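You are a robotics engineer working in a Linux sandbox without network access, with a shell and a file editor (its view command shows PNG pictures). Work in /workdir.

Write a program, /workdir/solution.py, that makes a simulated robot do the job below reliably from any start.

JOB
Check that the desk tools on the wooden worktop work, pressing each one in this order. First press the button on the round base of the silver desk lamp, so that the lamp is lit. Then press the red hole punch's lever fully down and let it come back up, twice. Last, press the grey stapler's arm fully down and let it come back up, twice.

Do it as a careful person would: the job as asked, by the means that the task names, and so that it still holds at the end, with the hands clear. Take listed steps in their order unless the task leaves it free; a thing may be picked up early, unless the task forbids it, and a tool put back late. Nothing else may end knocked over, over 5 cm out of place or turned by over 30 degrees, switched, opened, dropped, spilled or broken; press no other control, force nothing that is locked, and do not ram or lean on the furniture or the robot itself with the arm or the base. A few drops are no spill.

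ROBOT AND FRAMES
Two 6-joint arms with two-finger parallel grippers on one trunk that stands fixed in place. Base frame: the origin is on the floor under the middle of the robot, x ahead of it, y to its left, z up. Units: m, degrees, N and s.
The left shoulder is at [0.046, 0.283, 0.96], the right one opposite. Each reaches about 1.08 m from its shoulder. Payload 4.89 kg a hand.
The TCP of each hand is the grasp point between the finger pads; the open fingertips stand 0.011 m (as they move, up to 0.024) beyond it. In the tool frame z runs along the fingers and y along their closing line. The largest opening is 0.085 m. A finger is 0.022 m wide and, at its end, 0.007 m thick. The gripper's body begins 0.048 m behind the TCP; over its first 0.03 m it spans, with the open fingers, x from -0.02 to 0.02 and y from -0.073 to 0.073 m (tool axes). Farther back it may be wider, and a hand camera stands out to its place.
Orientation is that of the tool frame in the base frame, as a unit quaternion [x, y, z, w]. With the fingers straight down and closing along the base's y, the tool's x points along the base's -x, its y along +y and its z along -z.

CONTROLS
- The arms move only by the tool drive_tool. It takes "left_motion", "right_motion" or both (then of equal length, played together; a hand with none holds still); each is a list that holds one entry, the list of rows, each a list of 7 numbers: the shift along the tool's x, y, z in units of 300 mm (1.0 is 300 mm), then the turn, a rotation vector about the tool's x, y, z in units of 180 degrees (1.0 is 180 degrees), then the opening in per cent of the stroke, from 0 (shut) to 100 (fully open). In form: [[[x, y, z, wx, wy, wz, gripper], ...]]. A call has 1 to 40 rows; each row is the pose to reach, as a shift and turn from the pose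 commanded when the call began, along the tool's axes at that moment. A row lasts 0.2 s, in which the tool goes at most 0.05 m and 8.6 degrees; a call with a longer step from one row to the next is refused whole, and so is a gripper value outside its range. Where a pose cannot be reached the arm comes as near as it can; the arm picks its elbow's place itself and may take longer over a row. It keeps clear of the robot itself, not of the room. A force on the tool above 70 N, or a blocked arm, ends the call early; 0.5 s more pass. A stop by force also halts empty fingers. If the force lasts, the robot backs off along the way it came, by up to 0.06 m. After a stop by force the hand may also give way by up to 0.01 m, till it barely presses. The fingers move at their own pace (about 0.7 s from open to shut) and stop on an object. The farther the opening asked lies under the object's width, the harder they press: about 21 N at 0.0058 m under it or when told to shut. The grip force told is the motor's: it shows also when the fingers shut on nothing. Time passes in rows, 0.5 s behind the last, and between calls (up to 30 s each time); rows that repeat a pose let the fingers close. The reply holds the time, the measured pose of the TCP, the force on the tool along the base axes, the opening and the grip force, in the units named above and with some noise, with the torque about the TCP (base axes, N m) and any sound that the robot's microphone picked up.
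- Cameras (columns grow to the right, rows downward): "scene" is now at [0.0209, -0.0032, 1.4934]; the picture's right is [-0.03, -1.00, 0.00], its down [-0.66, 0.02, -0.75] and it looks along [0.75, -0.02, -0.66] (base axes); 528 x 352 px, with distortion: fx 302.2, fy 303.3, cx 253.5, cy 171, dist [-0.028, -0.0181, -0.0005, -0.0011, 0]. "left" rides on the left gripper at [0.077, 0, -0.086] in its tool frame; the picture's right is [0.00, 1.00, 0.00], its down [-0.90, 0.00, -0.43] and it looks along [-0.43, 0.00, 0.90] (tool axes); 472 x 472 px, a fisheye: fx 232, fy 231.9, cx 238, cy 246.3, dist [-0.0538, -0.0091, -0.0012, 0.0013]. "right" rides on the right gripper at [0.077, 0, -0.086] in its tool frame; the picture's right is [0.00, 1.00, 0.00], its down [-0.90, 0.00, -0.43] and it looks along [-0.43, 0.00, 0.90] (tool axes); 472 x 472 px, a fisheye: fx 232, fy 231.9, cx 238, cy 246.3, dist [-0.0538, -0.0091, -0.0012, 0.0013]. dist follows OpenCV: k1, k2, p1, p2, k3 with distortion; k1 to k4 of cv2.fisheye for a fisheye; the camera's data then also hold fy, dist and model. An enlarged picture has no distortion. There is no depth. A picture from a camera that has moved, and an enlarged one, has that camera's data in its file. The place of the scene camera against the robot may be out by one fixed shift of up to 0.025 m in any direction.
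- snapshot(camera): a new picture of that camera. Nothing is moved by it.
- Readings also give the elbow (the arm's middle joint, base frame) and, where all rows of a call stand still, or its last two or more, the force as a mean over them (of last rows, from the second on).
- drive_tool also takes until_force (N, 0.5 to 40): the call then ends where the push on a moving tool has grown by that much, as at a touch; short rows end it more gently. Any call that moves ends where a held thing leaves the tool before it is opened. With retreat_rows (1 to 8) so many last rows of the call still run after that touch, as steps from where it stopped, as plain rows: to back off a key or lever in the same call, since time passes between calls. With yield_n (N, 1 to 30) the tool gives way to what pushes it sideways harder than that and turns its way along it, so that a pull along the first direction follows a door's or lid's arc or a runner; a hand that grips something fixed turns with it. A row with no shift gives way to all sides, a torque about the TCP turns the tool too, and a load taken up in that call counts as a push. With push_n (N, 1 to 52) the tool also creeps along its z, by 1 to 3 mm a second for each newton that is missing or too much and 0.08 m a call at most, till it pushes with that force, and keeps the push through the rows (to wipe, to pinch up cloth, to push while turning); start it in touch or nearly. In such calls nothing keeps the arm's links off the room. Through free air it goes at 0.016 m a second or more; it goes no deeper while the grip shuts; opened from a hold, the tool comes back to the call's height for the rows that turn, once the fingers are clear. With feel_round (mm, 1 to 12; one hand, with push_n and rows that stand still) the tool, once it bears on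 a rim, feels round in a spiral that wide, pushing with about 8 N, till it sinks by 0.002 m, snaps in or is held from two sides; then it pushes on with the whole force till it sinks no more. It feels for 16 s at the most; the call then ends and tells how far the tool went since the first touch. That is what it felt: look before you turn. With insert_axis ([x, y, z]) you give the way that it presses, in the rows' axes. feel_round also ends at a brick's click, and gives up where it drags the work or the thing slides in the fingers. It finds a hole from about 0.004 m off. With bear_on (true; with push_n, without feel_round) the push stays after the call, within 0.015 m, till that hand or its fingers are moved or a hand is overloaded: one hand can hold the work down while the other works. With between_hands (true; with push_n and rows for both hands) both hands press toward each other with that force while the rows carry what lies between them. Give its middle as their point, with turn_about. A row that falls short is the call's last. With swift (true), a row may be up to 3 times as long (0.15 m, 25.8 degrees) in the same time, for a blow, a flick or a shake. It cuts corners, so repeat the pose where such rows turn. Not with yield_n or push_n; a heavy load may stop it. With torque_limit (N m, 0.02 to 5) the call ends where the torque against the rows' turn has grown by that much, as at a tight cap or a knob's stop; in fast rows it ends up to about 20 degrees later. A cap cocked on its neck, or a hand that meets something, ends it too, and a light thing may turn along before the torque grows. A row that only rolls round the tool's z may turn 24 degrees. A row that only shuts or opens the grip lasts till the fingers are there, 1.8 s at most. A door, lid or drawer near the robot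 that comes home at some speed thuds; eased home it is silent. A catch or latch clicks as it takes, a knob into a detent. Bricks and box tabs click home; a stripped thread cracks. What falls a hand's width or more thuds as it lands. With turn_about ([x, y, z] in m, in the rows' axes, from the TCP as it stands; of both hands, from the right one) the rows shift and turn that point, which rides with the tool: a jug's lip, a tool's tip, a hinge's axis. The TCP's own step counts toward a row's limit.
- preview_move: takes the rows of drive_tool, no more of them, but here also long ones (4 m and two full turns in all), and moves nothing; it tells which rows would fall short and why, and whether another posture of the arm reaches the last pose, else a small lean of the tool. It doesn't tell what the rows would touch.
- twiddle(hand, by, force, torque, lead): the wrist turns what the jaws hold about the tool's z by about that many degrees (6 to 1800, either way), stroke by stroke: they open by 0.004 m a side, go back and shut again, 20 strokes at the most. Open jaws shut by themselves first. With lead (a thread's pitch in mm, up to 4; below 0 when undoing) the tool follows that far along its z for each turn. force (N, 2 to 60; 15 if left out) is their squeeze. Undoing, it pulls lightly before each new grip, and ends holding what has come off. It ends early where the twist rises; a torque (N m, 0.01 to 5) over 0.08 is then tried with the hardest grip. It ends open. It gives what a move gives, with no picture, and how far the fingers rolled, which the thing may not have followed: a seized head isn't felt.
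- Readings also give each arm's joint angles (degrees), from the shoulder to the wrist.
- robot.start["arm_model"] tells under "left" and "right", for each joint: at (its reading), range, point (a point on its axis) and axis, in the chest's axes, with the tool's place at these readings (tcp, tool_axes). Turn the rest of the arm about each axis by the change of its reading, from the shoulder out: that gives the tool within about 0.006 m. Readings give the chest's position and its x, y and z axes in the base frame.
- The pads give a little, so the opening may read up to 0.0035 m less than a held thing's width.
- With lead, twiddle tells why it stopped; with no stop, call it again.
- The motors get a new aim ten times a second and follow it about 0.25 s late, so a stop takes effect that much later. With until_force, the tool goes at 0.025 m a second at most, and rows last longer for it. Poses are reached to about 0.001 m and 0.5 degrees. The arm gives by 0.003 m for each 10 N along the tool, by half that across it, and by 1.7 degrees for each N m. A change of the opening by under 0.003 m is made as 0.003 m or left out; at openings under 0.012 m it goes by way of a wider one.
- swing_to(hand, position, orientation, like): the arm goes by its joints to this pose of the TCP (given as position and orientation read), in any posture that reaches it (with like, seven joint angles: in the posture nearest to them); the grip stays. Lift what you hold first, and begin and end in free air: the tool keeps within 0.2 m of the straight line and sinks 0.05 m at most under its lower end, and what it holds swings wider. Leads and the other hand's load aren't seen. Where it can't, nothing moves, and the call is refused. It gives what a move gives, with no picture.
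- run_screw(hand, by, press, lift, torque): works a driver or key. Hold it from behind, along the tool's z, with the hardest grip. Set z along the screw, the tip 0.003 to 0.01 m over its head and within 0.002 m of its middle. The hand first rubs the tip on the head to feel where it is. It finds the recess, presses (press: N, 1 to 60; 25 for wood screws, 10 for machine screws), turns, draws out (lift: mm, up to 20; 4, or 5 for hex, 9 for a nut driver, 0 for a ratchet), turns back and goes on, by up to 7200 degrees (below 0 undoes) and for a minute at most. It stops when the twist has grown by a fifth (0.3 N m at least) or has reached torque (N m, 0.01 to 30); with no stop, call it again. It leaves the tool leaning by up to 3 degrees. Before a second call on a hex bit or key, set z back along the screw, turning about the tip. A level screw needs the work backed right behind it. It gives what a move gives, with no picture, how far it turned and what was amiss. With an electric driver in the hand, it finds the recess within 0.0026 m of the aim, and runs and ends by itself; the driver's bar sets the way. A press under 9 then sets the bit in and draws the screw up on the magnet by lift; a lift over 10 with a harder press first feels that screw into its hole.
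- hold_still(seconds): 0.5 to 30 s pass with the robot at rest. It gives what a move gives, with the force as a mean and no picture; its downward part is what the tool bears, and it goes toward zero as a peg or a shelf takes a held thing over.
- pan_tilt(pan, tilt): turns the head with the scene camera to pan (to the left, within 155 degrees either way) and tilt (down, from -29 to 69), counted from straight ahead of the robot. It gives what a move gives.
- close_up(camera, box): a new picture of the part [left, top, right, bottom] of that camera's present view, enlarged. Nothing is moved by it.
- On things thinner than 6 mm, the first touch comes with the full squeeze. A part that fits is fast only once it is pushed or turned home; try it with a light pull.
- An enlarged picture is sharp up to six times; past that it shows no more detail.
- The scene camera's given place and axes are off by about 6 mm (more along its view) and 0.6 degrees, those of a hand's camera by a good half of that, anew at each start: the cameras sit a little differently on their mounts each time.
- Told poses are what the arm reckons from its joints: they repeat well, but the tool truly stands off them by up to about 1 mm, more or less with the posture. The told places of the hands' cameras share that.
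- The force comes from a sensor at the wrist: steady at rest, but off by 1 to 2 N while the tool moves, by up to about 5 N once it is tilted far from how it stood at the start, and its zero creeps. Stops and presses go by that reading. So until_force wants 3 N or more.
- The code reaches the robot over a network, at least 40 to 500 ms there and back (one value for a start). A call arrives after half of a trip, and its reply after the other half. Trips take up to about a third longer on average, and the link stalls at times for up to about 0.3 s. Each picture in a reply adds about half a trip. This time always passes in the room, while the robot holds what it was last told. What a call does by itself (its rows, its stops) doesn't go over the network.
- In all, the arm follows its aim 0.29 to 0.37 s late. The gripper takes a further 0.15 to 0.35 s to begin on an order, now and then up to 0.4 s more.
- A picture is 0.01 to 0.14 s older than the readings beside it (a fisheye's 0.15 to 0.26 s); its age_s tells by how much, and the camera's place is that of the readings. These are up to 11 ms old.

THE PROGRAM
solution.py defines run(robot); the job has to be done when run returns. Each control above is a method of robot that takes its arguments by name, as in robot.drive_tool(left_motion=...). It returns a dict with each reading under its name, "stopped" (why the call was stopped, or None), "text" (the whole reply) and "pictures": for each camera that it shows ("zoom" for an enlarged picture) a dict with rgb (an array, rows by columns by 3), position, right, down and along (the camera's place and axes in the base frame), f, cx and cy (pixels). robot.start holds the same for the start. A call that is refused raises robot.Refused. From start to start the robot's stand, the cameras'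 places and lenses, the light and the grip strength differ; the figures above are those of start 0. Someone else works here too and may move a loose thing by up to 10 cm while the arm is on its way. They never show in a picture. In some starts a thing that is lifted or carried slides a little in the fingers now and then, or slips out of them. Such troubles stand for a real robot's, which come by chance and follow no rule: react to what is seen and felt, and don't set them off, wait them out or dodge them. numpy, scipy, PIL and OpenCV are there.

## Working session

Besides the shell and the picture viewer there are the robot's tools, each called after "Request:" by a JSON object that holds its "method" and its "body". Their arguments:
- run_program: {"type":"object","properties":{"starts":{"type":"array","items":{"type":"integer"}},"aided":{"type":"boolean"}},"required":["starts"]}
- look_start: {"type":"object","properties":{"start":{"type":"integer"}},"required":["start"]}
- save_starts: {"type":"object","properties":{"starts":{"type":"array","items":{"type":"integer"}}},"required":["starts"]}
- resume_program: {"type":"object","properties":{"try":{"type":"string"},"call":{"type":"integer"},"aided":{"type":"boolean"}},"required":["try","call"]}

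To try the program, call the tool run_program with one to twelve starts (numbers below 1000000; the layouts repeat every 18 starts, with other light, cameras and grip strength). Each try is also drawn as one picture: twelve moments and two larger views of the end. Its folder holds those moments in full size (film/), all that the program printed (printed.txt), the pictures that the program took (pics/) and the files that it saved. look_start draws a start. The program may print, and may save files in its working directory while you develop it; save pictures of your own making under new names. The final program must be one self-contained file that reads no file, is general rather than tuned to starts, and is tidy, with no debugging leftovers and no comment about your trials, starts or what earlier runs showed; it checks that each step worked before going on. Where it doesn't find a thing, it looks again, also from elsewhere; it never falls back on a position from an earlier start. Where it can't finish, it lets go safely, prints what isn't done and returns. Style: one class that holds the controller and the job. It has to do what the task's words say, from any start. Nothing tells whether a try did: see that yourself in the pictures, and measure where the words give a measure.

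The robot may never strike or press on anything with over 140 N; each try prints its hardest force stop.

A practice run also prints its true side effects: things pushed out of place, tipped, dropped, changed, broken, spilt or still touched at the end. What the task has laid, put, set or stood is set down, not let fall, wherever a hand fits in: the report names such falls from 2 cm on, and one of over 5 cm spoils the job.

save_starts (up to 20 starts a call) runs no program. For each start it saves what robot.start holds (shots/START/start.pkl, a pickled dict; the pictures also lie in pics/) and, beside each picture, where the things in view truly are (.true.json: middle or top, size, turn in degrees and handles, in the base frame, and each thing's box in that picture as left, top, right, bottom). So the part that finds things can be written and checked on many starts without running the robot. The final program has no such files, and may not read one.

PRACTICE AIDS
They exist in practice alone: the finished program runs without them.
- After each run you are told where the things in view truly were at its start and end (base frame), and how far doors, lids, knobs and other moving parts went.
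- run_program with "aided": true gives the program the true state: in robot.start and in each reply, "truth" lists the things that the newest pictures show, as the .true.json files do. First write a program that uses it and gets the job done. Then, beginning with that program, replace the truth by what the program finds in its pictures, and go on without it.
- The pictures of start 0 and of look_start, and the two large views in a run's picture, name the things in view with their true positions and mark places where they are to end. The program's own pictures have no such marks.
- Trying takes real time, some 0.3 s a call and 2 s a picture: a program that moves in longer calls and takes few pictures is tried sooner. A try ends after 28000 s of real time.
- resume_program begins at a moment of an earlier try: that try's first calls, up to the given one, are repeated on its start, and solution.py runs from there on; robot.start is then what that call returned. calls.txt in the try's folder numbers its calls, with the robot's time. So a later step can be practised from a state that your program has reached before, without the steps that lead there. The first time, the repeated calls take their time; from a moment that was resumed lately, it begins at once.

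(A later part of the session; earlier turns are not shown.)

Request:
{"method": "run_program", "body": {"starts": [1,2,6,7,10,12,14,17], "aided": true}}

```text
start 1: the program ran to its end; ended at 152 s after 111 calls; force stops 0; side effects: none; picture: runs/004_start1/film.png
truly, at the start (base frame, m): desk lamp switch middle [0.547, -0.147, 0.892], slid to -0.0 (shut 0.0, open 0.002); hole punch lever middle [0.432, 0.078, 0.928], turned to -0.0 degrees (shut 0.0, open 16.0); stapler arm middle [0.522, 0.171, 0.911], turned to -0.0 degrees (shut 0.0, open 9.0); desk lamp middle [0.529, -0.063, 1.098], turned -135.0 degrees; stapler middle [0.523, 0.17, 0.886], turned 135.0 degrees; desk lamp plug middle [0.787, -0.094, 1.022], turned -135.0 degrees; wing nut middle [0.861, 0.12, 1.11], turned -126.0 degrees; wooden plaque middle [0.776, 0.482, 0.878], turned -140.0 degrees; top right small parts cabinet drawer middle [0.818, 0.036, 1.118], slid to 0.0 (shut 0.0, open 0.125); desk lamp cord middle [0.698, -0.016, 0.889]; top third small parts cabinet drawer middle [0.887, 0.105, 1.118], slid to 0.0 (shut 0.0, open 0.125); second right small parts cabinet drawer middle [0.818, 0.036, 1.045], slid to 0.0 (shut 0.0, open 0.125); second third small parts cabinet drawer middle [0.887, 0.105, 1.045], slid to 0.0 (shut 0.0, open 0.125); aa battery middle [0.93, 0.188, 1.035], turned -126.0 degrees; hole punch middle [0.424, 0.071, 0.889], turned 135.0 degrees; top second small parts cabinet drawer middle [0.956, 0.174, 1.118], slid to 0.0 (shut 0.0, open 0.125)
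truly, at the end (base frame, m): desk lamp switch middle [0.547, -0.147, 0.892], slid to -0.0 (shut 0.0, open 0.002); hole punch lever middle [0.432, 0.078, 0.928], turned to -0.0 degrees (shut 0.0, open 16.0); stapler arm middle [0.523, 0.17, 0.911], turned to -0.0 degrees (shut 0.0, open 9.0); stapler middle [0.524, 0.169, 0.886], turned 135.0 degrees; desk lamp middle [0.529, -0.063, 1.098], turned -135.0 degrees; hole punch middle [0.425, 0.071, 0.889], turned 135.0 degrees; desk lamp plug middle [0.787, -0.094, 1.022], turned -135.0 degrees; desk lamp cord middle [0.698, -0.016, 0.889]; wooden plaque middle [0.776, 0.482, 0.878], turned -140.0 degrees
truly, parts that move: desk lamp switch slides from 0 (shut) to 2 (open) mm: -0 at the start, -0 to 2 on the way, -0 at the end; hole punch lever turns from 0 (shut) to 16 (open) degrees: -0 at the start, -0 to 16 on the way, -0 at the end; stapler arm turns from 0 (shut) to 9 (open) degrees: -0 at the start, -0 to 9 on the way, -0 at the end; top right small parts cabinet drawer slides from 0 (shut) to 125 (open) mm: 0 at the start, 0 to 0 on the way, 0 at the end; top third small parts cabinet drawer slides from 0 (shut) to 125 (open) mm: 0 at the start, 0 to 0 on the way, 0 at the end; second right small parts cabinet drawer slides from 0 (shut) to 125 (open) mm: 0 at the start, 0 to 0 on the way, 0 at the end; second third small parts cabinet drawer slides from 0 (shut) to 125 (open) mm: 0 at the start, 0 to 0 on the way, 0 at the end; top second small parts cabinet drawer slides from 0 (shut) to 125 (open) mm: 0 at the start, 0 to 0 on the way, 0 at the end
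, 29.04] [-0.0, 16.0, -0.0] []
   . hole punch 82.1 [0.4544, 0.0976, 0.9649] [-2.31, -3.35, 4.65] [-0.0, 2.2, -0.0] []
hole punch: down by 19.6 mm with 30 N, followed the finger up with 5.7 N
   # stapler left -0.07 [ 8. 30.  0.]
   # stapler right inf [  0.   0. -60.]
   # path 1 [0.028 0.035] 0.014 0.407
   # path 2 [0.028 0.035] 0.031 -0.072
   # path 2 [0.028 0.035] 0.034 -0.1
   # path 2 [0.028 0.035] 0.035 -0.103
   # path 1 [0.036 0.031] 0.031 0.0
seen top 0.9523722122301586 felt 0.9535
   . stapler 103.7 [0.5444, 0.1388, 0.9535] [0.5, -0.4, 1.2] [-0.0, -0.0, -0.0] []
   . stapler 105.8 [0.5455, 0.1374, 0.9477] [-4.29, 0.56, 18.08] [-0.0, -0.0, 3.0] []
   . stapler 107.2 [0.546, 0.137, 0.9457] [-6.62, 2.5, 20.16] [-0.0, -0.0, 4.1] []
   . stapler 108.6 [0.5461, 0.1367, 0.9438] [-7.73, 3.23, 23.39] [-0.0, -0.0, 5.1] []
   . stapler 110.1 [0.5465, 0.1364, 0.9423] [-7.14, 2.35, 26.1] [-0.0, -0.0, 6.0] []
   . stapler 111.5 [0.547, 0.1361, 0.9402] [-7.44, 2.95, 28.49] [-0.0, -0.0, 7.1] []
   . stapler 112.9 [0.5471, 0.1356, 0.9388] [-7.02, 4.44, 31.36] [-0.0, -0.0, 7.8] []
   . stapler 114.4 [0.5477, 0.1358, 0.9365] [-8.33, 3.3, 35.53] [-0.0, -0.0, 9.0] ['heard: thud']
   . stapler 115.8 [0.5478, 0.1357, 0.9365] [-10.35, 5.2, 42.51] [-0.0, -0.0, 9.0] []
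   . stapler 118.6 [0.5458, 0.1377, 0.9527] [-3.29, 2.94, 9.03] [-0.0, -0.0, 0.2] []
stapler: down by 17.0 mm with 43 N, followed the finger up with 9.5 N
seen top 0.9523160476425742 felt 0.9535
   . stapler 128.4 [0.5445, 0.1397, 0.9535] [0.4, -0.6, 1.2] [-0.0, -0.0, -0.0] []
   . stapler 130.5 [0.5454, 0.1386, 0.9482] [-3.53, 2.25, 17.72] [-0.0, -0.0, 2.8] []
   . stapler 131.9 [0.5459, 0.1379, 0.9461] [-6.69, 2.33, 20.59] [-0.0, -0.0, 4.0] []
   . stapler 133.3 [0.5464, 0.1374, 0.9442] [-7.35, 2.79, 23.54] [-0.0, -0.0, 5.0] []
   . stapler 134.8 [0.5469, 0.1371, 0.942] [-5.63, 4.09, 26.82] [-0.0, -0.0, 6.0] []
   . stapler 136.2 [0.547, 0.1368, 0.9405] [-6.65, 4.46, 29.36] [-0.0, -0.0, 7.0] []
   . stapler 137.6 [0.5475, 0.1367, 0.9385] [-7.89, 4.24, 32.19] [-0.0, -0.0, 8.1] []
   . stapler 139.1 [0.5476, 0.1363, 0.937] [-8.36, 4.31, 34.99] [-0.0, -0.0, 9.0] ['heard: thud']
   . stapler 140.5 [0.5477, 0.1363, 0.9369] [-10.52, 5.35, 42.09] [-0.0, -0.0, 9.0] []
   . stapler 143.3 [0.5458, 0.1383, 0.9526] [-2.89, 4.06, 9.58] [-0.0, -0.0, 0.4] []
stapler: down by 16.6 mm with 43 N, followed the finger up with 10.7 N
   # path 1 [0.042 0.122] 0.047 0.0
Done: lamp lit, hole punch and stapler pressed twice.

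start 2: the program ran to its end; ended at 171 s after 107 calls; force stops 0; side effects: none; picture: runs/004_start2/film.png
truly, at the start (base frame, m): desk lamp switch middle [0.547, -0.217, 0.892], slid to -0.0 (shut 0.0, open 0.002); hole punch lever middle [0.432, 0.007, 0.928], turned to -0.0 degrees (shut 0.0, open 16.0); stapler arm middle [0.522, 0.1, 0.911], turned to -0.0 degrees (shut 0.0, open 9.0); desk lamp middle [0.529, -0.133, 1.098], turned -135.0 degrees; desk lamp plug middle [0.787, -0.164, 1.022], turned -135.0 degrees; stapler middle [0.523, 0.099, 0.886], turned 135.0 degrees; hole punch middle [0.424, 0.0, 0.889], turned 135.0 degrees; desk lamp cord middle [0.698, -0.087, 0.889]; top right small parts cabinet drawer middle [0.818, -0.034, 1.118], slid to 0.0 (shut 0.0, open 0.125); second right small parts cabinet drawer middle [0.818, -0.034, 1.045], slid to 0.0 (shut 0.0, open 0.125); third right small parts cabinet drawer middle [0.818, -0.034, 0.972], slid to 0.0 (shut 0.0, open 0.125)
truly, at the end (base frame, m): desk lamp switch middle [0.547, -0.217, 0.892], slid to -0.0 (shut 0.0, open 0.002); hole punch lever middle [0.433, 0.008, 0.928], turned to -0.0 degrees (shut 0.0, open 16.0); stapler arm middle [0.523, 0.1, 0.911], turned to -0.0 degrees (shut 0.0, open 9.0); desk lamp middle [0.529, -0.133, 1.098], turned -135.0 degrees; stapler middle [0.524, 0.099, 0.886], turned 135.0 degrees; hole punch middle [0.425, 0.0, 0.889], turned 135.0 degrees; desk lamp cord middle [0.698, -0.087, 0.889]
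truly, parts that move: desk lamp switch slides from 0 (shut) to 2 (open) mm: -0 at the start, -0 to 1.6 on the way, -0 at the end; hole punch lever turns from 0 (shut) to 16 (open) degrees: -0 at the start, -0 to 16 on the way, -0 at the end; stapler arm turns from 0 (shut) to 9 (open) degrees: -0 at the start, -0 to 9 on the way, -0 at the end; top right small parts cabinet drawer slides from 0 (shut) to 125 (open) mm: 0 at the start, 0 to 0 on the way, 0 at the end; second right small parts cabinet drawer slides from 0 (shut) to 125 (open) mm: 0 at the start, 0 to 0 on the way, 0 at the end; third right small parts cabinet drawer slides from 0 (shut) to 125 (open) mm: 0 at the start, 0 to 0 on the way, 0 at the end; bottom right small parts cabinet drawer slides from 0 (shut) to 125 (open) mm: 0 at the start, 0 to 0 on the way, 0 at the end; second third small parts cabinet drawer slides from 0 (shut) to 125 (open) mm: 0 at the start, 0 to 0 on the way, 0 at the end
 -0.85, 16.14] [-0.0, 10.9, -0.0] []
   . hole punch 88.5 [0.4545, 0.03, 0.952] [-5.36, -0.55, 17.77] [-0.0, 13.0, -0.0] []
   . hole punch 90.1 [0.4552, 0.0309, 0.9496] [-5.87, -2.13, 19.72] [-0.0, 14.8, -0.0] []
   . hole punch 91.7 [0.4558, 0.0314, 0.9483] [-6.64, -1.69, 23.38] [-0.0, 16.0, -0.0] ['heard: thud']
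   . hole punch 93.4 [0.4561, 0.0316, 0.9482] [-7.61, -2.13, 29.36] [-0.0, 16.0, -0.0] []
   . hole punch 96.3 [0.4528, 0.0277, 0.9649] [-1.83, -1.94, 6.02] [-0.0, 2.3, -0.0] []
hole punch: down by 19.7 mm with 29 N, followed the finger up with 5.9 N
   # stapler left 0.07 [  8.   0. -20.]
   # stapler right inf [  0.   0. -60.]
   # path 1 [0.027 0.036] 0.012 0.486
   # path 2 [0.027 0.036] 0.027 -0.019
   # path 2 [0.027 0.036] 0.034 -0.105
   # path 1 [0.035 0.031] 0.031 0.0
seen top 0.9523420880247995 felt 0.9541
   . stapler 122.8 [0.5448, 0.0723, 0.9541] [0.4, 0.6, 0.6] [-0.0, -0.0, -0.0] []
   . stapler 125.2 [0.5462, 0.0706, 0.9468] [-0.43, 0.44, 13.97] [-0.0, -0.0, 4.0] []
   . stapler 126.8 [0.5466, 0.0702, 0.9441] [-1.98, 2.85, 16.06] [-0.0, -0.0, 5.5] []
   . stapler 128.5 [0.5471, 0.0699, 0.9415] [-3.55, 3.28, 18.22] [-0.0, -0.0, 6.9] []
   . stapler 130.2 [0.5472, 0.0695, 0.9397] [-2.88, 4.65, 20.41] [-0.0, -0.0, 7.9] []
   . stapler 132.0 [0.5478, 0.0692, 0.9377] [-5.66, 4.97, 22.32] [-0.0, -0.0, 9.0] ['heard: thud']
   . stapler 133.6 [0.5478, 0.0691, 0.9376] [-5.49, 6.26, 28.76] [-0.0, -0.0, 9.0] []
   . stapler 136.3 [0.5459, 0.0711, 0.9515] [-2.71, 2.84, 7.71] [-0.0, -0.0, 1.3] []
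stapler: down by 16.5 mm with 28 N, followed the finger up with 7.7 N
seen top 0.9523481584262058 felt 0.954
   . stapler 147.6 [0.5443, 0.0717, 0.954] [0.4, 0.6, 0.8] [-0.0, -0.0, -0.0] []
   . stapler 149.8 [0.5458, 0.0703, 0.9471] [0.59, -0.81, 13.94] [-0.0, -0.0, 3.8] []
   . stapler 151.5 [0.5465, 0.0697, 0.9439] [-1.68, 1.29, 16.02] [-0.0, -0.0, 5.5] []
   . stapler 153.2 [0.5469, 0.0695, 0.9419] [-3.79, 1.42, 17.97] [-0.0, -0.0, 6.7] []
   . stapler 154.8 [0.5472, 0.0691, 0.9396] [-3.37, 2.38, 20.44] [-0.0, -0.0, 7.9] []
   . stapler 156.5 [0.5476, 0.0687, 0.9378] [-5.57, 2.51, 22.27] [-0.0, -0.0, 9.0] ['heard: thud']
   . stapler 158.1 [0.5476, 0.0686, 0.9377] [-7.77, 4.19, 28.79] [-0.0, -0.0, 9.0] []
   . stapler 160.7 [0.5455, 0.0709, 0.9517] [-2.37, 2.82, 7.42] [-0.0, -0.0, 1.1] []
stapler: down by 16.3 mm with 29 N, followed the finger up with 7.2 N
   # path 1 [0.05  0.196] 0.052 0.0
Done: lamp lit, hole punch and stapler pressed twice.

start 6: the program ran to its end; ended at 140 s after 111 calls; force stops 0; side effects: none; picture: runs/004_start6/film.png
truly, at the start (base frame, m): desk lamp switch middle [0.583, -0.182, 0.892], slid to -0.0 (shut 0.0, open 0.002); hole punch lever middle [0.467, 0.043, 0.928], turned to -0.0 degrees (shut 0.0, open 16.0); stapler arm middle [0.558, 0.135, 0.911], turned to -0.0 degrees (shut 0.0, open 9.0); stapler middle [0.559, 0.134, 0.886], turned 135.0 degrees; desk lamp middle [0.565, -0.098, 1.098], turned -135.0 degrees; hole punch middle [0.46, 0.035, 0.889], turned 135.0 degrees; top right small parts cabinet drawer middle [0.854, 0.001, 1.118], slid to 0.0 (shut 0.0, open 0.125); desk lamp plug middle [0.822, -0.129, 1.022], turned -135.0 degrees; second right small parts cabinet drawer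 middle [0.854, 0.001, 1.045], slid to 0.0 (shut 0.0, open 0.125); desk lamp cord middle [0.733, -0.051, 0.889]; top third small parts cabinet drawer middle [0.922, 0.07, 1.118], slid to 0.0 (shut 0.0, open 0.125); third right small parts cabinet drawer middle [0.854, 0.001, 0.972], slid to 0.0 (shut 0.0, open 0.125)
truly, at the end (base frame, m): desk lamp switch middle [0.583, -0.182, 0.892], slid to -0.0 (shut 0.0, open 0.002); hole punch lever middle [0.467, 0.043, 0.928], turned to -0.0 degrees (shut 0.0, open 16.0); stapler arm middle [0.559, 0.135, 0.911], turned to -0.0 degrees (shut 0.0, open 9.0); stapler middle [0.56, 0.134, 0.886], turned 135.0 degrees; desk lamp middle [0.565, -0.098, 1.098], turned -135.0 degrees; hole punch middle [0.46, 0.035, 0.889], turned 135.0 degrees
truly, parts that move: desk lamp switch slides from 0 (shut) to 2 (open) mm: -0 at the start, -0 to 2 on the way, -0 at the end; hole punch lever turns from 0 (shut) to 16 (open) degrees: -0 at the start, -0 to 16 on the way, -0 at the end; stapler arm turns from 0 (shut) to 9 (open) degrees: -0 at the start, -0 to 9 on the way, -0 at the end; top right small parts cabinet drawer slides from 0 (shut) to 125 (open) mm: 0 at the start, 0 to 0 on the way, 0 at the end; second right small parts cabinet drawer slides from 0 (shut) to 125 (open) mm: 0 at the start, 0 to 0 on the way, 0 at the end; top third small parts cabinet drawer slides from 0 (shut) to 125 (open) mm: 0 at the start, 0 to 0 on the way, 0 at the end; third right small parts cabinet drawer slides from 0 (shut) to 125 (open) mm: 0 at the start, 0 to 0 on the way, 0 at the end; bottom right small parts cabinet drawer slides from 0 (shut) to 125 (open) mm: 0 at the start, 0 to 0 on the way, 0 at the end
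le punch 71.6 [0.4908, 0.066, 0.9477] [-9.37, -4.25, 32.46] [-0.0, 16.0, -0.0] []
   . hole punch 74.4 [0.4874, 0.0627, 0.9645] [-3.39, -2.72, 6.6] [-0.0, 1.8, -0.0] []
hole punch: down by 19.2 mm with 32 N, followed the finger up with 6.7 N
   # stapler left 0.001 [ 8. 60.  0.]
   # stapler right inf [  0.   0. -60.]
   # path 1 [0.028 0.041] 0.016 0.327
   # path 2 [0.028 0.041] 0.033 -0.078
   # path 2 [0.028 0.041] 0.038 -0.104
   # path 1 [0.04 0.03] 0.03 0.0
seen top 0.9519877875614305 felt 0.9528
   . stapler 93.5 [0.5822, 0.1019, 0.9528] [-0.3, -0.2, 1.6] [-0.0, -0.0, -0.0] []
   . stapler 95.5 [0.5835, 0.1006, 0.9462] [-3.28, 0.29, 15.81] [-0.0, -0.0, 3.4] []
   . stapler 96.8 [0.584, 0.1, 0.9437] [-6.11, 2.4, 17.95] [-0.0, -0.0, 4.6] []
   . stapler 98.2 [0.5844, 0.0998, 0.942] [-6.64, 2.92, 19.75] [-0.0, -0.0, 5.4] []
   . stapler 99.5 [0.585, 0.0995, 0.94] [-6.97, 2.98, 22.56] [-0.0, -0.0, 6.6] []
   . stapler 100.9 [0.5853, 0.0989, 0.9383] [-5.62, 3.07, 24.67] [-0.0, -0.0, 7.4] []
   . stapler 102.2 [0.5855, 0.0987, 0.9361] [-7.39, 3.35, 27.07] [-0.0, -0.0, 8.5] []
   . stapler 103.6 [0.5857, 0.0986, 0.9352] [-6.92, 4.35, 31.22] [-0.0, -0.0, 9.0] ['heard: thud']
   . stapler 104.9 [0.5857, 0.0985, 0.9351] [-8.91, 5.39, 37.91] [-0.0, -0.0, 9.0] []
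   . stapler 107.7 [0.5839, 0.1004, 0.9502] [-3.21, 1.73, 9.78] [-0.0, -0.0, 1.1] []
stapler: down by 17.7 mm with 37 N, followed the finger up with 10.3 N
seen top 0.9520179643061786 felt 0.9529
   . stapler 117.3 [0.5825, 0.1019, 0.9529] [0.0, -0.3, 1.5] [-0.0, -0.0, -0.0] []
   . stapler 119.3 [0.5834, 0.1009, 0.9463] [-3.23, -0.45, 15.96] [-0.0, -0.0, 3.2] []
   . stapler 120.6 [0.5841, 0.1003, 0.9439] [-5.92, 2.4, 17.8] [-0.0, -0.0, 4.5] []
   . stapler 122.0 [0.5846, 0.0999, 0.9416] [-6.65, 3.09, 20.69] [-0.0, -0.0, 5.6] []
   . stapler 123.3 [0.5849, 0.0996, 0.9402] [-6.99, 0.69, 22.49] [-0.0, -0.0, 6.4] []
   . stapler 124.7 [0.5853, 0.0993, 0.9382] [-7.66, 2.83, 24.84] [-0.0, -0.0, 7.5] []
   . stapler 126.0 [0.5856, 0.0986, 0.9361] [-8.23, 3.35, 27.28] [-0.0, -0.0, 8.5] []
   . stapler 127.4 [0.5861, 0.0984, 0.935] [-8.0, 2.79, 31.4] [-0.0, -0.0, 9.0] ['heard: thud']
   . stapler 128.7 [0.5861, 0.0984, 0.9349] [-8.83, 2.58, 37.83] [-0.0, -0.0, 9.0] []
   . stapler 131.5 [0.584, 0.1006, 0.9512] [-2.48, 1.33, 8.82] [-0.0, -0.0, 0.7] []
stapler: down by 18.0 mm with 38 N, followed the finger up with 9.2 N
   # path 1 [0.045 0.168] 0.051 0.0
Done: lamp lit, hole punch and stapler pressed twice.

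start 7: the program ran to its end; ended at 175 s after 106 calls; force stops 0; side effects: none; picture: runs/004_start7/film.png
truly, at the start (base frame, m): desk lamp switch middle [0.547, -0.147, 0.892], slid to -0.0 (shut 0.0, open 0.002); hole punch lever middle [0.432, 0.078, 0.928], turned to -0.0 degrees (shut 0.0, open 16.0); stapler arm middle [0.522, 0.171, 0.911], turned to -0.0 degrees (shut 0.0, open 9.0); desk lamp middle [0.529, -0.063, 1.098], turned -135.0 degrees; hole punch middle [0.424, 0.071, 0.889], turned 135.0 degrees; stapler middle [0.523, 0.17, 0.886], turned 135.0 degrees; desk lamp plug middle [0.787, -0.094, 1.022], turned -135.0 degrees; desk lamp cord middle [0.698, -0.016, 0.889]; top right small parts cabinet drawer middle [0.818, 0.036, 1.118], slid to 0.0 (shut 0.0, open 0.125); second right small parts cabinet drawer middle [0.818, 0.036, 1.045], slid to 0.0 (shut 0.0, open 0.125)
truly, at the end (base frame, m): desk lamp switch middle [0.547, -0.147, 0.892], slid to -0.0 (shut 0.0, open 0.002); hole punch lever middle [0.432, 0.078, 0.928], turned to -0.0 degrees (shut 0.0, open 16.0); stapler arm middle [0.523, 0.17, 0.911], turned to -0.0 degrees (shut 0.0, open 9.0); stapler middle [0.524, 0.169, 0.886], turned 135.0 degrees; desk lamp middle [0.529, -0.063, 1.098], turned -135.0 degrees; hole punch middle [0.424, 0.071, 0.889], turned 135.0 degrees
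truly, parts that move: desk lamp switch slides from 0 (shut) to 2 (open) mm: -0 at the start, -0 to 1.9 on the way, -0 at the end; hole punch lever turns from 0 (shut) to 16 (open) degrees: -0 at the start, -0 to 16 on the way, -0 at the end; stapler arm turns from 0 (shut) to 9 (open) degrees: -0 at the start, -0 to 9 on the way, -0 at the end; top right small parts cabinet drawer slides from 0 (shut) to 125 (open) mm: 0 at the start, 0 to 0 on the way, 0 at the end; second right small parts cabinet drawer slides from 0 (shut) to 125 (open) mm: 0 at the start, 0 to 0 on the way, 0 at the end; third right small parts cabinet drawer slides from 0 (shut) to 125 (open) mm: 0 at the start, 0 to 0 on the way, 0 at the end; bottom right small parts cabinet drawer slides from 0 (shut) to 125 (open) mm: 0 at the start, 0 to 0 on the way, 0 at the end; second third small parts cabinet drawer slides from 0 (shut) to 125 (open) mm: 0 at the start, 0 to 0 on the way, 0 at the end
 0.1017, 0.949] [-3.84, -2.54, 13.01] [-0.0, 16.0, -0.0] ['heard: thud']
   . hole punch 90.7 [0.457, 0.1025, 0.9491] [-4.33, -3.4, 19.41] [-0.0, 16.0, -0.0] []
   . hole punch 93.3 [0.4532, 0.0984, 0.9642] [-1.72, -1.0, 4.37] [-0.0, 3.4, -0.0] []
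hole punch: down by 19.0 mm with 19 N, followed the finger up with 3.8 N
   # stapler left -0.07 [ 8. 30.  0.]
   # stapler right inf [  0.   0. -60.]
   # path 1 [0.028 0.035] 0.014 0.415
   # path 2 [0.028 0.035] 0.031 -0.055
   # path 2 [0.028 0.035] 0.035 -0.084
   # path 1 [0.033 0.031] 0.031 0.0
seen top 0.952354473335289 felt 0.9548
   . stapler 121.9 [0.5445, 0.1386, 0.9548] [0.5, 0.5, 2.3] [-0.0, -0.0, -0.0] []
   . stapler 124.1 [0.5456, 0.1373, 0.948] [-3.18, 2.9, 17.32] [-0.0, -0.0, 3.3] []
   . stapler 125.8 [0.5462, 0.1367, 0.946] [-6.29, 3.44, 19.21] [-0.0, -0.0, 4.4] []
   . stapler 127.5 [0.5464, 0.1365, 0.944] [-7.93, 3.98, 22.56] [-0.0, -0.0, 5.5] []
   . stapler 129.1 [0.5469, 0.136, 0.9419] [-7.93, 4.33, 24.84] [-0.0, -0.0, 6.5] []
   . stapler 130.8 [0.5473, 0.1359, 0.9401] [-8.16, 4.73, 27.4] [-0.0, -0.0, 7.6] []
   . stapler 132.4 [0.5476, 0.1354, 0.9381] [-6.56, 4.39, 30.21] [-0.0, -0.0, 8.6] ['heard: thud']
   . stapler 134.1 [0.5478, 0.1354, 0.9375] [-8.55, 5.23, 35.41] [-0.0, -0.0, 9.0] []
   . stapler 135.8 [0.5478, 0.1353, 0.9374] [-10.65, 5.95, 43.22] [-0.0, -0.0, 9.0] []
   . stapler 138.9 [0.5456, 0.1374, 0.9535] [-2.72, 4.4, 9.13] [-0.0, -0.0, 0.3] []
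stapler: down by 17.4 mm with 42 N, followed the finger up with 8.8 N
seen top 0.952354473335289 felt 0.9545
   . stapler 149.9 [0.5447, 0.1388, 0.9545] [0.3, 0.4, 1.8] [-0.0, -0.0, -0.0] []
   . stapler 152.1 [0.5459, 0.1375, 0.9481] [-3.83, 1.51, 17.27] [-0.0, -0.0, 3.2] []
   . stapler 153.7 [0.5463, 0.1372, 0.9464] [-4.9, 4.21, 19.96] [-0.0, -0.0, 4.2] []
   . stapler 155.3 [0.5465, 0.1365, 0.9439] [-4.97, 4.34, 22.42] [-0.0, -0.0, 5.4] []
   . stapler 156.9 [0.5469, 0.1362, 0.9422] [-5.82, 4.59, 25.22] [-0.0, -0.0, 6.5] []
   . stapler 158.5 [0.5473, 0.1361, 0.9402] [-6.47, 4.8, 28.23] [-0.0, -0.0, 7.6] []
   . stapler 160.2 [0.5477, 0.1358, 0.938] [-7.19, 5.41, 30.44] [-0.0, -0.0, 8.8] ['heard: thud']
   . stapler 161.8 [0.5478, 0.1357, 0.9375] [-9.24, 6.75, 36.12] [-0.0, -0.0, 9.0] []
   . stapler 164.6 [0.5456, 0.1379, 0.9534] [-2.99, 4.21, 9.26] [-0.0, -0.0, 0.3] []
stapler: down by 17.0 mm with 36 N, followed the finger up with 9.3 N
   # path 1 [0.041 0.134] 0.045 0.0
Done: lamp lit, hole punch and stapler pressed twice.

start 10: the program ran to its end; ended at 188 s after 111 calls; force stops 0; side effects: none; picture: runs/004_start10/film.png
truly, at the start (base frame, m): desk lamp switch middle [0.547, -0.147, 0.892], slid to -0.0 (shut 0.0, open 0.002); hole punch lever middle [0.432, 0.078, 0.928], turned to -0.0 degrees (shut 0.0, open 16.0); stapler arm middle [0.522, 0.171, 0.911], turned to -0.0 degrees (shut 0.0, open 9.0); desk lamp middle [0.529, -0.063, 1.098], turned -135.0 degrees; stapler middle [0.523, 0.17, 0.886], turned 135.0 degrees; desk lamp plug middle [0.787, -0.094, 1.022], turned -135.0 degrees; hole punch middle [0.424, 0.071, 0.889], turned 135.0 degrees; top right small parts cabinet drawer middle [0.818, 0.036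, 1.118], slid to 0.0 (shut 0.0, open 0.125); desk lamp cord middle [0.698, -0.016, 0.889]; second right small parts cabinet drawer middle [0.818, 0.036, 1.045], slid to 0.0 (shut 0.0, open 0.125)
truly, at the end (base frame, m): desk lamp switch middle [0.547, -0.147, 0.892], slid to -0.0 (shut 0.0, open 0.002); hole punch lever middle [0.432, 0.078, 0.928], turned to -0.0 degrees (shut 0.0, open 16.0); stapler arm middle [0.524, 0.17, 0.911], turned to -0.0 degrees (shut 0.0, open 9.0); stapler middle [0.525, 0.169, 0.886], turned 135.0 degrees; desk lamp middle [0.529, -0.063, 1.098], turned -135.0 degrees; hole punch middle [0.425, 0.071, 0.889], turned 135.0 degrees
truly, parts that move: desk lamp switch slides from 0 (shut) to 2 (open) mm: -0 at the start, -0 to 2 on the way, -0 at the end; hole punch lever turns from 0 (shut) to 16 (open) degrees: -0 at the start, -0 to 16 on the way, -0 at the end; stapler arm turns from 0 (shut) to 9 (open) degrees: -0 at the start, -0 to 9 on the way, -0 at the end; top right small parts cabinet drawer slides from 0 (shut) to 125 (open) mm: 0 at the start, 0 to 0 on the way, 0 at the end; second right small parts cabinet drawer slides from 0 (shut) to 125 (open) mm: 0 at the start, 0 to 0 on the way, 0 at the end; third right small parts cabinet drawer slides from 0 (shut) to 125 (open) mm: 0 at the start, 0 to 0 on the way, 0 at the end; bottom right small parts cabinet drawer slides from 0 (shut) to 125 (open) mm: 0 at the start, 0 to 0 on the way, 0 at the end; second third small parts cabinet drawer slides from 0 (shut) to 125 (open) mm: 0 at the start, 0 to 0 on the way, 0 at the end
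100.4 [0.4574, 0.1011, 0.9481] [-7.67, -4.95, 33.38] [-0.0, 16.0, -0.0] []
   . hole punch 103.5 [0.4532, 0.0965, 0.9654] [-0.79, -3.65, 5.91] [-0.0, 1.7, -0.0] []
hole punch: down by 19.2 mm with 33 N, followed the finger up with 6.0 N
   # stapler left -0.07 [ 8. 30.  0.]
   # stapler right inf [  0.   0. -60.]
   # path 1 [0.026 0.035] 0.013 0.399
   # path 2 [0.026 0.035] 0.031 -0.099
   # path 2 [0.026 0.035] 0.035 -0.135
   # path 1 [0.036 0.031] 0.031 0.0
seen top 0.952376494979398 felt 0.9541
   . stapler 132.2 [0.5441, 0.1386, 0.9541] [0.1, -0.2, 1.9] [-0.0, -0.0, -0.0] []
   . stapler 134.5 [0.5452, 0.1373, 0.9482] [-5.36, 0.54, 17.64] [-0.0, -0.0, 3.0] []
   . stapler 136.2 [0.5456, 0.1367, 0.9457] [-6.84, 3.01, 20.59] [-0.0, -0.0, 4.3] []
   . stapler 137.9 [0.546, 0.1364, 0.944] [-7.57, 2.91, 22.82] [-0.0, -0.0, 5.2] []
   . stapler 139.7 [0.5465, 0.136, 0.9416] [-7.7, 3.83, 26.1] [-0.0, -0.0, 6.4] []
   . stapler 141.4 [0.5471, 0.1354, 0.9401] [-8.17, 3.51, 28.24] [-0.0, -0.0, 7.2] []
   . stapler 143.1 [0.5476, 0.135, 0.938] [-9.03, 2.08, 31.42] [-0.0, -0.0, 8.3] []
   . stapler 144.8 [0.548, 0.1346, 0.9366] [-8.73, 3.26, 35.16] [-0.0, -0.0, 9.0] ['heard: thud']
   . stapler 146.6 [0.548, 0.1346, 0.9366] [-10.51, 3.67, 42.44] [-0.0, -0.0, 9.0] []
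   . stapler 149.7 [0.5458, 0.1371, 0.953] [-3.46, 2.33, 9.26] [-0.0, -0.0, 0.2] []
stapler: down by 17.5 mm with 42 N, followed the finger up with 9.2 N
seen top 0.9523401951553702 felt 0.9537
   . stapler 161.1 [0.5436, 0.138, 0.9537] [0.1, -0.2, 1.4] [-0.0, -0.0, -0.0] []
   . stapler 163.4 [0.545, 0.1368, 0.9478] [-3.95, 1.04, 18.0] [-0.0, -0.0, 3.0] []
   . stapler 165.1 [0.5454, 0.1362, 0.9456] [-6.43, 3.02, 20.57] [-0.0, -0.0, 4.3] []
   . stapler 166.8 [0.5461, 0.1358, 0.9438] [-6.49, 2.91, 22.37] [-0.0, -0.0, 5.1] []
   . stapler 168.6 [0.5464, 0.1354, 0.9422] [-5.54, 2.8, 25.25] [-0.0, -0.0, 6.1] []
   . stapler 170.3 [0.5466, 0.1351, 0.9404] [-5.76, 3.78, 28.39] [-0.0, -0.0, 7.1] []
   . stapler 172.0 [0.5469, 0.1349, 0.9382] [-6.92, 2.3, 31.3] [-0.0, -0.0, 8.2] []
   . stapler 173.7 [0.5472, 0.1346, 0.9367] [-7.71, 4.89, 34.47] [-0.0, -0.0, 9.0] ['heard: thud']
   . stapler 175.4 [0.5474, 0.1344, 0.9366] [-9.84, 5.64, 42.36] [-0.0, -0.0, 9.0] []
   . stapler 178.5 [0.5454, 0.1368, 0.953] [-3.5, 2.04, 9.09] [-0.0, -0.0, 0.2] []
stapler: down by 17.1 mm with 42 N, followed the finger up with 9.6 N
   # path 1 [0.039 0.122] 0.045 -0.001
Done: lamp lit, hole punch and stapler pressed twice.

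start 12: the program ran to its end; ended at 148 s after 107 calls; force stops 0; side effects: none; picture: runs/004_start12/film.png
truly, at the start (base frame, m): desk lamp switch middle [0.583, -0.182, 0.892], slid to -0.0 (shut 0.0, open 0.002); hole punch lever middle [0.467, 0.043, 0.928], turned to -0.0 degrees (shut 0.0, open 16.0); stapler arm middle [0.558, 0.135, 0.911], turned to -0.0 degrees (shut 0.0, open 9.0); stapler middle [0.559, 0.134, 0.886], turned 135.0 degrees; desk lamp middle [0.565, -0.098, 1.098], turned -135.0 degrees; hole punch middle [0.46, 0.035, 0.889], turned 135.0 degrees; desk lamp plug middle [0.822, -0.129, 1.022], turned -135.0 degrees; top right small parts cabinet drawer middle [0.854, 0.001, 1.118], slid to 0.0 (shut 0.0, open 0.125); second right small parts cabinet drawer middle [0.854, 0.001, 1.045], slid to 0.0 (shut 0.0, open 0.125); desk lamp cord middle [0.733, -0.051, 0.889]; top third small parts cabinet drawer middle [0.922, 0.07, 1.118], slid to 0.0 (shut 0.0, open 0.125); third right small parts cabinet drawer middle [0.854, 0.001, 0.972], slid to 0.0 (shut 0.0, open 0.125); second third small parts cabinet drawer middle [0.922, 0.07, 1.045], slid to 0.0 (shut 0.0, open 0.125); third third small parts cabinet drawer middle [0.922, 0.07, 0.972], slid to 0.0 (shut 0.0, open 0.125); bottom right small parts cabinet drawer middle [0.854, 0.001, 0.899], slid to 0.0 (shut 0.0, open 0.125)
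truly, at the end (base frame, m): desk lamp switch middle [0.583, -0.182, 0.892], slid to -0.0 (shut 0.0, open 0.002); hole punch lever middle [0.467, 0.043, 0.928], turned to -0.0 degrees (shut 0.0, open 16.0); stapler arm middle [0.558, 0.135, 0.911], turned to -0.0 degrees (shut 0.0, open 9.0); desk lamp middle [0.565, -0.098, 1.098], turned -135.0 degrees; stapler middle [0.559, 0.134, 0.886], turned 135.0 degrees; hole punch middle [0.46, 0.036, 0.889], turned 135.0 degrees; desk lamp plug middle [0.822, -0.129, 1.022], turned -135.0 degrees; desk lamp cord middle [0.733, -0.051, 0.889]
truly, parts that move: desk lamp switch slides from 0 (shut) to 2 (open) mm: -0 at the start, -0 to 2 on the way, -0 at the end; hole punch lever turns from 0 (shut) to 16 (open) degrees: -0 at the start, -0 to 16 on the way, -0 at the end; stapler arm turns from 0 (shut) to 9 (open) degrees: -0 at the start, -0 to 9 on the way, -0 at the end; top right small parts cabinet drawer slides from 0 (shut) to 125 (open) mm: 0 at the start, 0 to 0 on the way, 0 at the end; second right small parts cabinet drawer slides from 0 (shut) to 125 (open) mm: 0 at the start, 0 to 0 on the way, 0 at the end; top third small parts cabinet drawer slides from 0 (shut) to 125 (open) mm: 0 at the start, 0 to 0 on the way, 0 at the end; third right small parts cabinet drawer slides from 0 (shut) to 125 (open) mm: 0 at the start, 0 to 0 on the way, 0 at the end; second third small parts cabinet drawer slides from 0 (shut) to 125 (open) mm: 0 at the start, 0 to 0 on the way, 0 at the end
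 []
   . hole punch 75.9 [0.4894, 0.0645, 0.9518] [-5.84, -3.16, 18.83] [-0.0, 12.9, -0.0] []
   . hole punch 77.4 [0.4899, 0.0651, 0.9495] [-5.45, -3.76, 20.6] [-0.0, 14.8, -0.0] []
   . hole punch 78.8 [0.4907, 0.0656, 0.9479] [-6.74, -3.78, 24.1] [-0.0, 16.0, -0.0] ['heard: thud']
   . hole punch 80.3 [0.4912, 0.0661, 0.9479] [-8.66, -3.7, 32.45] [-0.0, 16.0, -0.0] []
   . hole punch 83.1 [0.4874, 0.062, 0.9655] [-2.69, -2.0, 5.01] [-0.0, 1.3, -0.0] []
hole punch: down by 19.5 mm with 33 N, followed the finger up with 5.5 N
   # stapler left 0.001 [ 8. 60.  0.]
   # stapler right inf [  0.   0. -60.]
   # path 1 [0.028 0.041] 0.015 0.327
   # path 2 [0.028 0.041] 0.033 -0.088
   # path 2 [0.028 0.041] 0.035 -0.105
   # path 2 [0.028 0.041] 0.038 -0.115
   # path 1 [0.041 0.03 ] 0.03 -0.0
seen top 0.9520727930571348 felt 0.9533
   . stapler 105.3 [0.5825, 0.102, 0.9533] [0.0, -0.1, 1.3] [-0.0, -0.0, -0.0] []
   . stapler 107.3 [0.5838, 0.1006, 0.9449] [-2.86, 1.07, 12.67] [-0.0, -0.0, 4.3] []
   . stapler 108.8 [0.5844, 0.1, 0.9426] [-5.39, 2.46, 13.85] [-0.0, -0.0, 5.4] []
   . stapler 110.2 [0.5847, 0.0994, 0.9404] [-5.54, 2.95, 15.91] [-0.0, -0.0, 6.6] []
   . stapler 111.7 [0.5851, 0.0992, 0.9383] [-5.85, 2.71, 18.05] [-0.0, -0.0, 7.8] []
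   . stapler 113.1 [0.5857, 0.0989, 0.936] [-6.72, 2.96, 19.73] [-0.0, -0.0, 8.9] ['heard: thud']
   . stapler 114.6 [0.5858, 0.0988, 0.9357] [-8.34, 3.97, 24.73] [-0.0, -0.0, 9.0] []
   . stapler 117.0 [0.5839, 0.1007, 0.9498] [-2.66, 1.75, 7.47] [-0.0, -0.0, 1.7] []
stapler: down by 17.6 mm with 24 N, followed the finger up with 7.9 N
seen top 0.9520469623088518 felt 0.9532
   . stapler 127.2 [0.5822, 0.1021, 0.9532] [0.0, -0.4, 1.1] [-0.0, -0.0, -0.0] []
   . stapler 129.3 [0.5839, 0.1007, 0.9451] [-1.49, -1.25, 13.19] [-0.0, -0.0, 4.1] []
   . stapler 130.7 [0.5844, 0.1001, 0.9424] [-4.05, 1.18, 14.45] [-0.0, -0.0, 5.6] []
   . stapler 132.2 [0.5848, 0.0996, 0.9404] [-5.66, 2.93, 16.19] [-0.0, -0.0, 6.7] []
   . stapler 133.6 [0.5853, 0.0993, 0.9381] [-5.78, 3.23, 17.7] [-0.0, -0.0, 7.8] []
   . stapler 135.1 [0.5856, 0.0991, 0.9359] [-3.95, 3.67, 19.71] [-0.0, -0.0, 8.9] ['heard: thud']
   . stapler 136.6 [0.5857, 0.0991, 0.9357] [-7.91, 4.71, 24.48] [-0.0, -0.0, 9.0] []
   . stapler 139.0 [0.5834, 0.101, 0.9501] [-3.12, 2.25, 7.01] [-0.0, -0.0, 1.6] []
stapler: down by 17.5 mm with 25 N, followed the finger up with 7.4 N
   # path 1 [0.046 0.174] 0.051 0.0
Done: lamp lit, hole punch and stapler pressed twice.

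start 14: the program ran to its end; ended at 146 s after 110 calls; force stops 0; side effects: none; picture: runs/004_start14/film.png
truly, at the start (base frame, m): desk lamp switch middle [0.547, -0.217, 0.892], slid to -0.0 (shut 0.0, open 0.002); hole punch lever middle [0.432, 0.007, 0.928], turned to -0.0 degrees (shut 0.0, open 16.0); stapler arm middle [0.522, 0.1, 0.911], turned to -0.0 degrees (shut 0.0, open 9.0); desk lamp middle [0.529, -0.133, 1.098], turned -135.0 degrees; stapler middle [0.523, 0.099, 0.886], turned 135.0 degrees; top right small parts cabinet drawer middle [0.818, -0.034, 1.118], slid to 0.0 (shut 0.0, open 0.125); hole punch middle [0.424, 0.0, 0.889], turned 135.0 degrees; second right small parts cabinet drawer middle [0.818, -0.034, 1.045], slid to 0.0 (shut 0.0, open 0.125); top third small parts cabinet drawer middle [0.887, 0.034, 1.118], slid to 0.0 (shut 0.0, open 0.125); desk lamp plug middle [0.787, -0.164, 1.022], turned -135.0 degrees; second third small parts cabinet drawer middle [0.887, 0.034, 1.045], slid to 0.0 (shut 0.0, open 0.125); third right small parts cabinet drawer middle [0.818, -0.034, 0.972], slid to 0.0 (shut 0.0, open 0.125); desk lamp cord middle [0.698, -0.087, 0.889]; third third small parts cabinet drawer middle [0.887, 0.034, 0.972], slid to 0.0 (shut 0.0, open 0.125); top second small parts cabinet drawer middle [0.956, 0.103, 1.118], slid to 0.0 (shut 0.0, open 0.125); bottom right small parts cabinet drawer middle [0.818, -0.034, 0.899], slid to 0.0 (shut 0.0, open 0.125)
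truly, at the end (base frame, m): desk lamp switch middle [0.547, -0.217, 0.892], slid to -0.0 (shut 0.0, open 0.002); hole punch lever middle [0.432, 0.008, 0.928], turned to -0.0 degrees (shut 0.0, open 16.0); stapler arm middle [0.523, 0.099, 0.911], turned to -0.0 degrees (shut 0.0, open 9.0); desk lamp middle [0.529, -0.133, 1.098], turned -135.0 degrees; stapler middle [0.524, 0.098, 0.886], turned 135.0 degrees; hole punch middle [0.425, 0.0, 0.889], turned 135.0 degrees; desk lamp cord middle [0.698, -0.087, 0.889]
truly, parts that move: desk lamp switch slides from 0 (shut) to 2 (open) mm: -0 at the start, -0 to 2 on the way, -0 at the end; hole punch lever turns from 0 (shut) to 16 (open) degrees: -0 at the start, -0 to 16 on the way, -0 at the end; stapler arm turns from 0 (shut) to 9 (open) degrees: -0 at the start, -0 to 9 on the way, -0 at the end; top right small parts cabinet drawer slides from 0 (shut) to 125 (open) mm: 0 at the start, 0 to 0 on the way, 0 at the end; second right small parts cabinet drawer slides from 0 (shut) to 125 (open) mm: 0 at the start, 0 to 0 on the way, 0 at the end; top third small parts cabinet drawer slides from 0 (shut) to 125 (open) mm: 0 at the start, 0 to 0 on the way, 0 at the end; second third small parts cabinet drawer slides from 0 (shut) to 125 (open) mm: 0 at the start, 0 to 0 on the way, 0 at the end; third right small parts cabinet drawer slides from 0 (shut) to 125 (open) mm: 0 at the start, 0 to 0 on the way, 0 at the end
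] []
   . hole punch 76.6 [0.4556, 0.0298, 0.9497] [-8.54, -2.98, 27.16] [-0.0, 14.8, -0.0] []
   . hole punch 78.0 [0.4564, 0.0306, 0.948] [-9.09, -3.34, 30.57] [-0.0, 16.0, -0.0] ['heard: thud']
   . hole punch 79.4 [0.4563, 0.0307, 0.9479] [-9.19, -4.62, 36.69] [-0.0, 16.0, -0.0] []
   . hole punch 82.2 [0.4526, 0.0269, 0.9657] [-3.97, -2.37, 7.82] [-0.0, 1.5, -0.0] []
hole punch: down by 19.7 mm with 37 N, followed the finger up with 7.6 N
   # stapler left 0.07 [  8.   0. -20.]
   # stapler right inf [  0.   0. -60.]
   # path 1 [0.026 0.036] 0.012 0.493
   # path 2 [0.026 0.036] 0.027 -0.029
   # path 2 [0.026 0.036] 0.034 -0.12
   # path 3 [0.026 0.036] 0.034 -0.117
   # path 1 [0.037 0.031] 0.031 0.0
seen top 0.952303727076301 felt 0.9539
   . stapler 103.0 [0.5449, 0.0721, 0.9539] [0.8, -0.7, 1.0] [-0.0, -0.0, -0.0] []
   . stapler 105.0 [0.5459, 0.0706, 0.9467] [-0.16, 1.03, 15.53] [-0.0, -0.0, 3.8] []
   . stapler 106.3 [0.5464, 0.0702, 0.9443] [-1.97, 3.47, 17.32] [-0.0, -0.0, 5.2] []
   . stapler 107.8 [0.5469, 0.0699, 0.9425] [-2.76, 4.0, 19.52] [-0.0, -0.0, 6.2] []
   . stapler 109.2 [0.5472, 0.0694, 0.9405] [-3.59, 4.19, 21.83] [-0.0, -0.0, 7.3] []
   . stapler 110.5 [0.5475, 0.069, 0.9386] [-3.91, 4.46, 24.3] [-0.0, -0.0, 8.4] []
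   . stapler 111.9 [0.5476, 0.0689, 0.9375] [-5.07, 5.64, 28.85] [-0.0, -0.0, 9.0] ['heard: thud']
   . stapler 113.3 [0.5477, 0.0689, 0.9374] [-7.02, 6.9, 35.62] [-0.0, -0.0, 9.0] []
   . stapler 115.9 [0.5459, 0.0709, 0.9524] [-2.45, 2.11, 7.23] [-0.0, -0.0, 0.7] []
stapler: down by 16.5 mm with 36 N, followed the finger up with 7.7 N
seen top 0.9523132468406247 felt 0.9539
   . stapler 125.8 [0.5444, 0.0721, 0.9539] [0.2, -0.2, 0.4] [-0.0, -0.0, -0.0] []
   . stapler 127.8 [0.5456, 0.0708, 0.9469] [-0.6, -0.17, 15.5] [-0.0, -0.0, 3.8] []
   . stapler 129.2 [0.5463, 0.0702, 0.9442] [-3.75, 3.3, 17.25] [-0.0, -0.0, 5.4] []
   . stapler 130.6 [0.5466, 0.0695, 0.9419] [-4.94, 4.11, 19.45] [-0.0, -0.0, 6.5] []
   . stapler 131.9 [0.5471, 0.0692, 0.9401] [-6.02, 4.54, 22.01] [-0.0, -0.0, 7.6] []
   . stapler 133.4 [0.5474, 0.0689, 0.9379] [-4.34, 5.07, 24.53] [-0.0, -0.0, 8.6] ['heard: thud']
   . stapler 134.8 [0.5478, 0.0685, 0.9374] [-7.54, 5.73, 29.17] [-0.0, -0.0, 9.0] []
   . stapler 137.4 [0.5457, 0.0706, 0.9524] [-2.09, 2.17, 7.3] [-0.0, -0.0, 0.7] []
stapler: down by 16.5 mm with 30 N, followed the finger up with 8.0 N
   # path 1 [0.05  0.196] 0.051 0.0
Done: lamp lit, hole punch and stapler pressed twice.

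start 17: the program ran to its end; ended at 148 s after 115 calls; force stops 0; side effects: none; picture: runs/004_start17/film.png
truly, at the start (base frame, m): desk lamp switch middle [0.547, -0.217, 0.892], slid to -0.0 (shut 0.0, open 0.002); hole punch lever middle [0.432, 0.007, 0.928], turned to -0.0 degrees (shut 0.0, open 16.0); stapler arm middle [0.522, 0.1, 0.911], turned to -0.0 degrees (shut 0.0, open 9.0); desk lamp middle [0.529, -0.133, 1.098], turned -135.0 degrees; desk lamp plug middle [0.787, -0.164, 1.022], turned -135.0 degrees; desk lamp cord middle [0.698, -0.087, 0.889]; stapler middle [0.523, 0.099, 0.886], turned 135.0 degrees; top right small parts cabinet drawer middle [0.818, -0.034, 1.118], slid to 0.0 (shut 0.0, open 0.125); second right small parts cabinet drawer middle [0.818, -0.034, 1.045], slid to 0.0 (shut 0.0, open 0.125); hole punch middle [0.424, 0.0, 0.889], turned 135.0 degrees; third right small parts cabinet drawer middle [0.818, -0.034, 0.972], slid to 0.0 (shut 0.0, open 0.125); bottom right small parts cabinet drawer middle [0.818, -0.034, 0.899], slid to 0.0 (shut 0.0, open 0.125)
truly, at the end (base frame, m): desk lamp switch middle [0.547, -0.217, 0.892], slid to -0.0 (shut 0.0, open 0.002); hole punch lever middle [0.432, 0.008, 0.928], turned to -0.0 degrees (shut 0.0, open 16.0); stapler arm middle [0.523, 0.099, 0.911], turned to -0.0 degrees (shut 0.0, open 9.0); desk lamp middle [0.529, -0.133, 1.098], turned -135.0 degrees; stapler middle [0.524, 0.098, 0.886], turned 135.0 degrees; hole punch middle [0.425, 0.0, 0.889], turned 135.0 degrees; desk lamp cord middle [0.698, -0.087, 0.889]
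truly, parts that move: desk lamp switch slides from 0 (shut) to 2 (open) mm: -0 at the start, -0 to 1.9 on the way, -0 at the end; hole punch lever turns from 0 (shut) to 16 (open) degrees: -0 at the start, -0 to 16 on the way, -0 at the end; stapler arm turns from 0 (shut) to 9 (open) degrees: -0 at the start, -0 to 9 on the way, -0 at the end; top right small parts cabinet drawer slides from 0 (shut) to 125 (open) mm: 0 at the start, 0 to 0 on the way, 0 at the end; second right small parts cabinet drawer slides from 0 (shut) to 125 (open) mm: 0 at the start, 0 to 0 on the way, 0 at the end; third right small parts cabinet drawer slides from 0 (shut) to 125 (open) mm: 0 at the start, 0 to 0 on the way, 0 at the end; bottom right small parts cabinet drawer slides from 0 (shut) to 125 (open) mm: 0 at the start, 0 to 0 on the way, 0 at the end; second third small parts cabinet drawer slides from 0 (shut) to 125 (open) mm: 0 at the start, 0 to 0 on the way, 0 at the end
wn by 19.9 mm with 37 N, followed the finger up with 6.8 N
   # stapler left 0.07 [  8.   0. -20.]
   # stapler right inf [  0.   0. -60.]
   # path 1 [0.028 0.036] 0.012 0.494
   # path 2 [0.028 0.036] 0.027 -0.008
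   # path 2 [0.028 0.036] 0.034 -0.094
   # path 1 [0.035 0.031] 0.031 0.0
seen top 0.9523241160168 felt 0.9541
   . stapler 98.4 [0.5441, 0.0722, 0.9541] [-0.6, 0.2, -0.1] [-0.0, -0.0, -0.0] []
   . stapler 100.3 [0.5451, 0.0712, 0.9494] [-3.08, 2.42, 20.18] [-0.0, -0.0, 2.5] []
   . stapler 101.7 [0.5455, 0.0706, 0.9472] [-6.55, 3.71, 22.55] [-0.0, -0.0, 3.7] []
   . stapler 103.0 [0.5459, 0.0703, 0.9458] [-4.88, 5.1, 25.64] [-0.0, -0.0, 4.5] []
   . stapler 104.3 [0.546, 0.0701, 0.9444] [-5.76, 4.56, 28.49] [-0.0, -0.0, 5.4] []
   . stapler 105.7 [0.5463, 0.0698, 0.9425] [-6.16, 3.81, 31.63] [-0.0, -0.0, 6.3] []
   . stapler 107.0 [0.5467, 0.0694, 0.9406] [-5.96, 5.37, 35.46] [-0.0, -0.0, 7.3] []
   . stapler 108.3 [0.547, 0.0691, 0.9393] [-7.3, 6.03, 38.86] [-0.0, -0.0, 8.2] []
   . stapler 109.6 [0.5472, 0.0692, 0.9377] [-7.62, 6.74, 42.89] [-0.0, -0.0, 9.0] ['heard: thud']
   . stapler 111.0 [0.5472, 0.0691, 0.9377] [-9.61, 8.04, 49.89] [-0.0, -0.0, 9.0] []
   . stapler 113.9 [0.5454, 0.0711, 0.9539] [-2.87, 1.96, 9.08] [-0.0, -0.0, -0.0] []
stapler: down by 16.4 mm with 50 N, followed the finger up with 9.8 N
seen top 0.9523241160168 felt 0.9543
   . stapler 123.3 [0.5449, 0.0721, 0.9543] [-0.4, -0.8, -0.5] [-0.0, -0.0, -0.0] []
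   . stapler 125.2 [0.5458, 0.0711, 0.9495] [-3.49, 3.04, 19.58] [-0.0, -0.0, 2.5] []
   . stapler 126.6 [0.5461, 0.0706, 0.9476] [-4.75, 3.54, 22.92] [-0.0, -0.0, 3.6] []
   . stapler 127.9 [0.5464, 0.0701, 0.9459] [-3.81, 4.14, 26.24] [-0.0, -0.0, 4.5] []
   . stapler 129.3 [0.5466, 0.0702, 0.9443] [-5.47, 4.43, 28.91] [-0.0, -0.0, 5.4] []
   . stapler 130.6 [0.547, 0.0697, 0.9424] [-6.71, 6.35, 32.24] [-0.0, -0.0, 6.4] []
   . stapler 132.0 [0.5475, 0.0695, 0.9409] [-6.97, 7.2, 35.43] [-0.0, -0.0, 7.3] []
   . stapler 133.3 [0.5478, 0.0691, 0.9392] [-7.35, 7.17, 39.03] [-0.0, -0.0, 8.2] []
   . stapler 134.6 [0.5479, 0.0688, 0.938] [-7.78, 7.57, 41.4] [-0.0, -0.0, 8.9] ['heard: thud']
   . stapler 135.9 [0.548, 0.0687, 0.9378] [-10.01, 8.72, 48.84] [-0.0, -0.0, 9.0] []
   . stapler 138.9 [0.5457, 0.0715, 0.9539] [-3.4, 4.46, 9.88] [-0.0, -0.0, 0.0] []
stapler: down by 16.5 mm with 50 N, followed the finger up with 10.6 N
   # path 1 [0.05  0.196] 0.051 0.0
Done: lamp lit, hole punch and stapler pressed twice.
```

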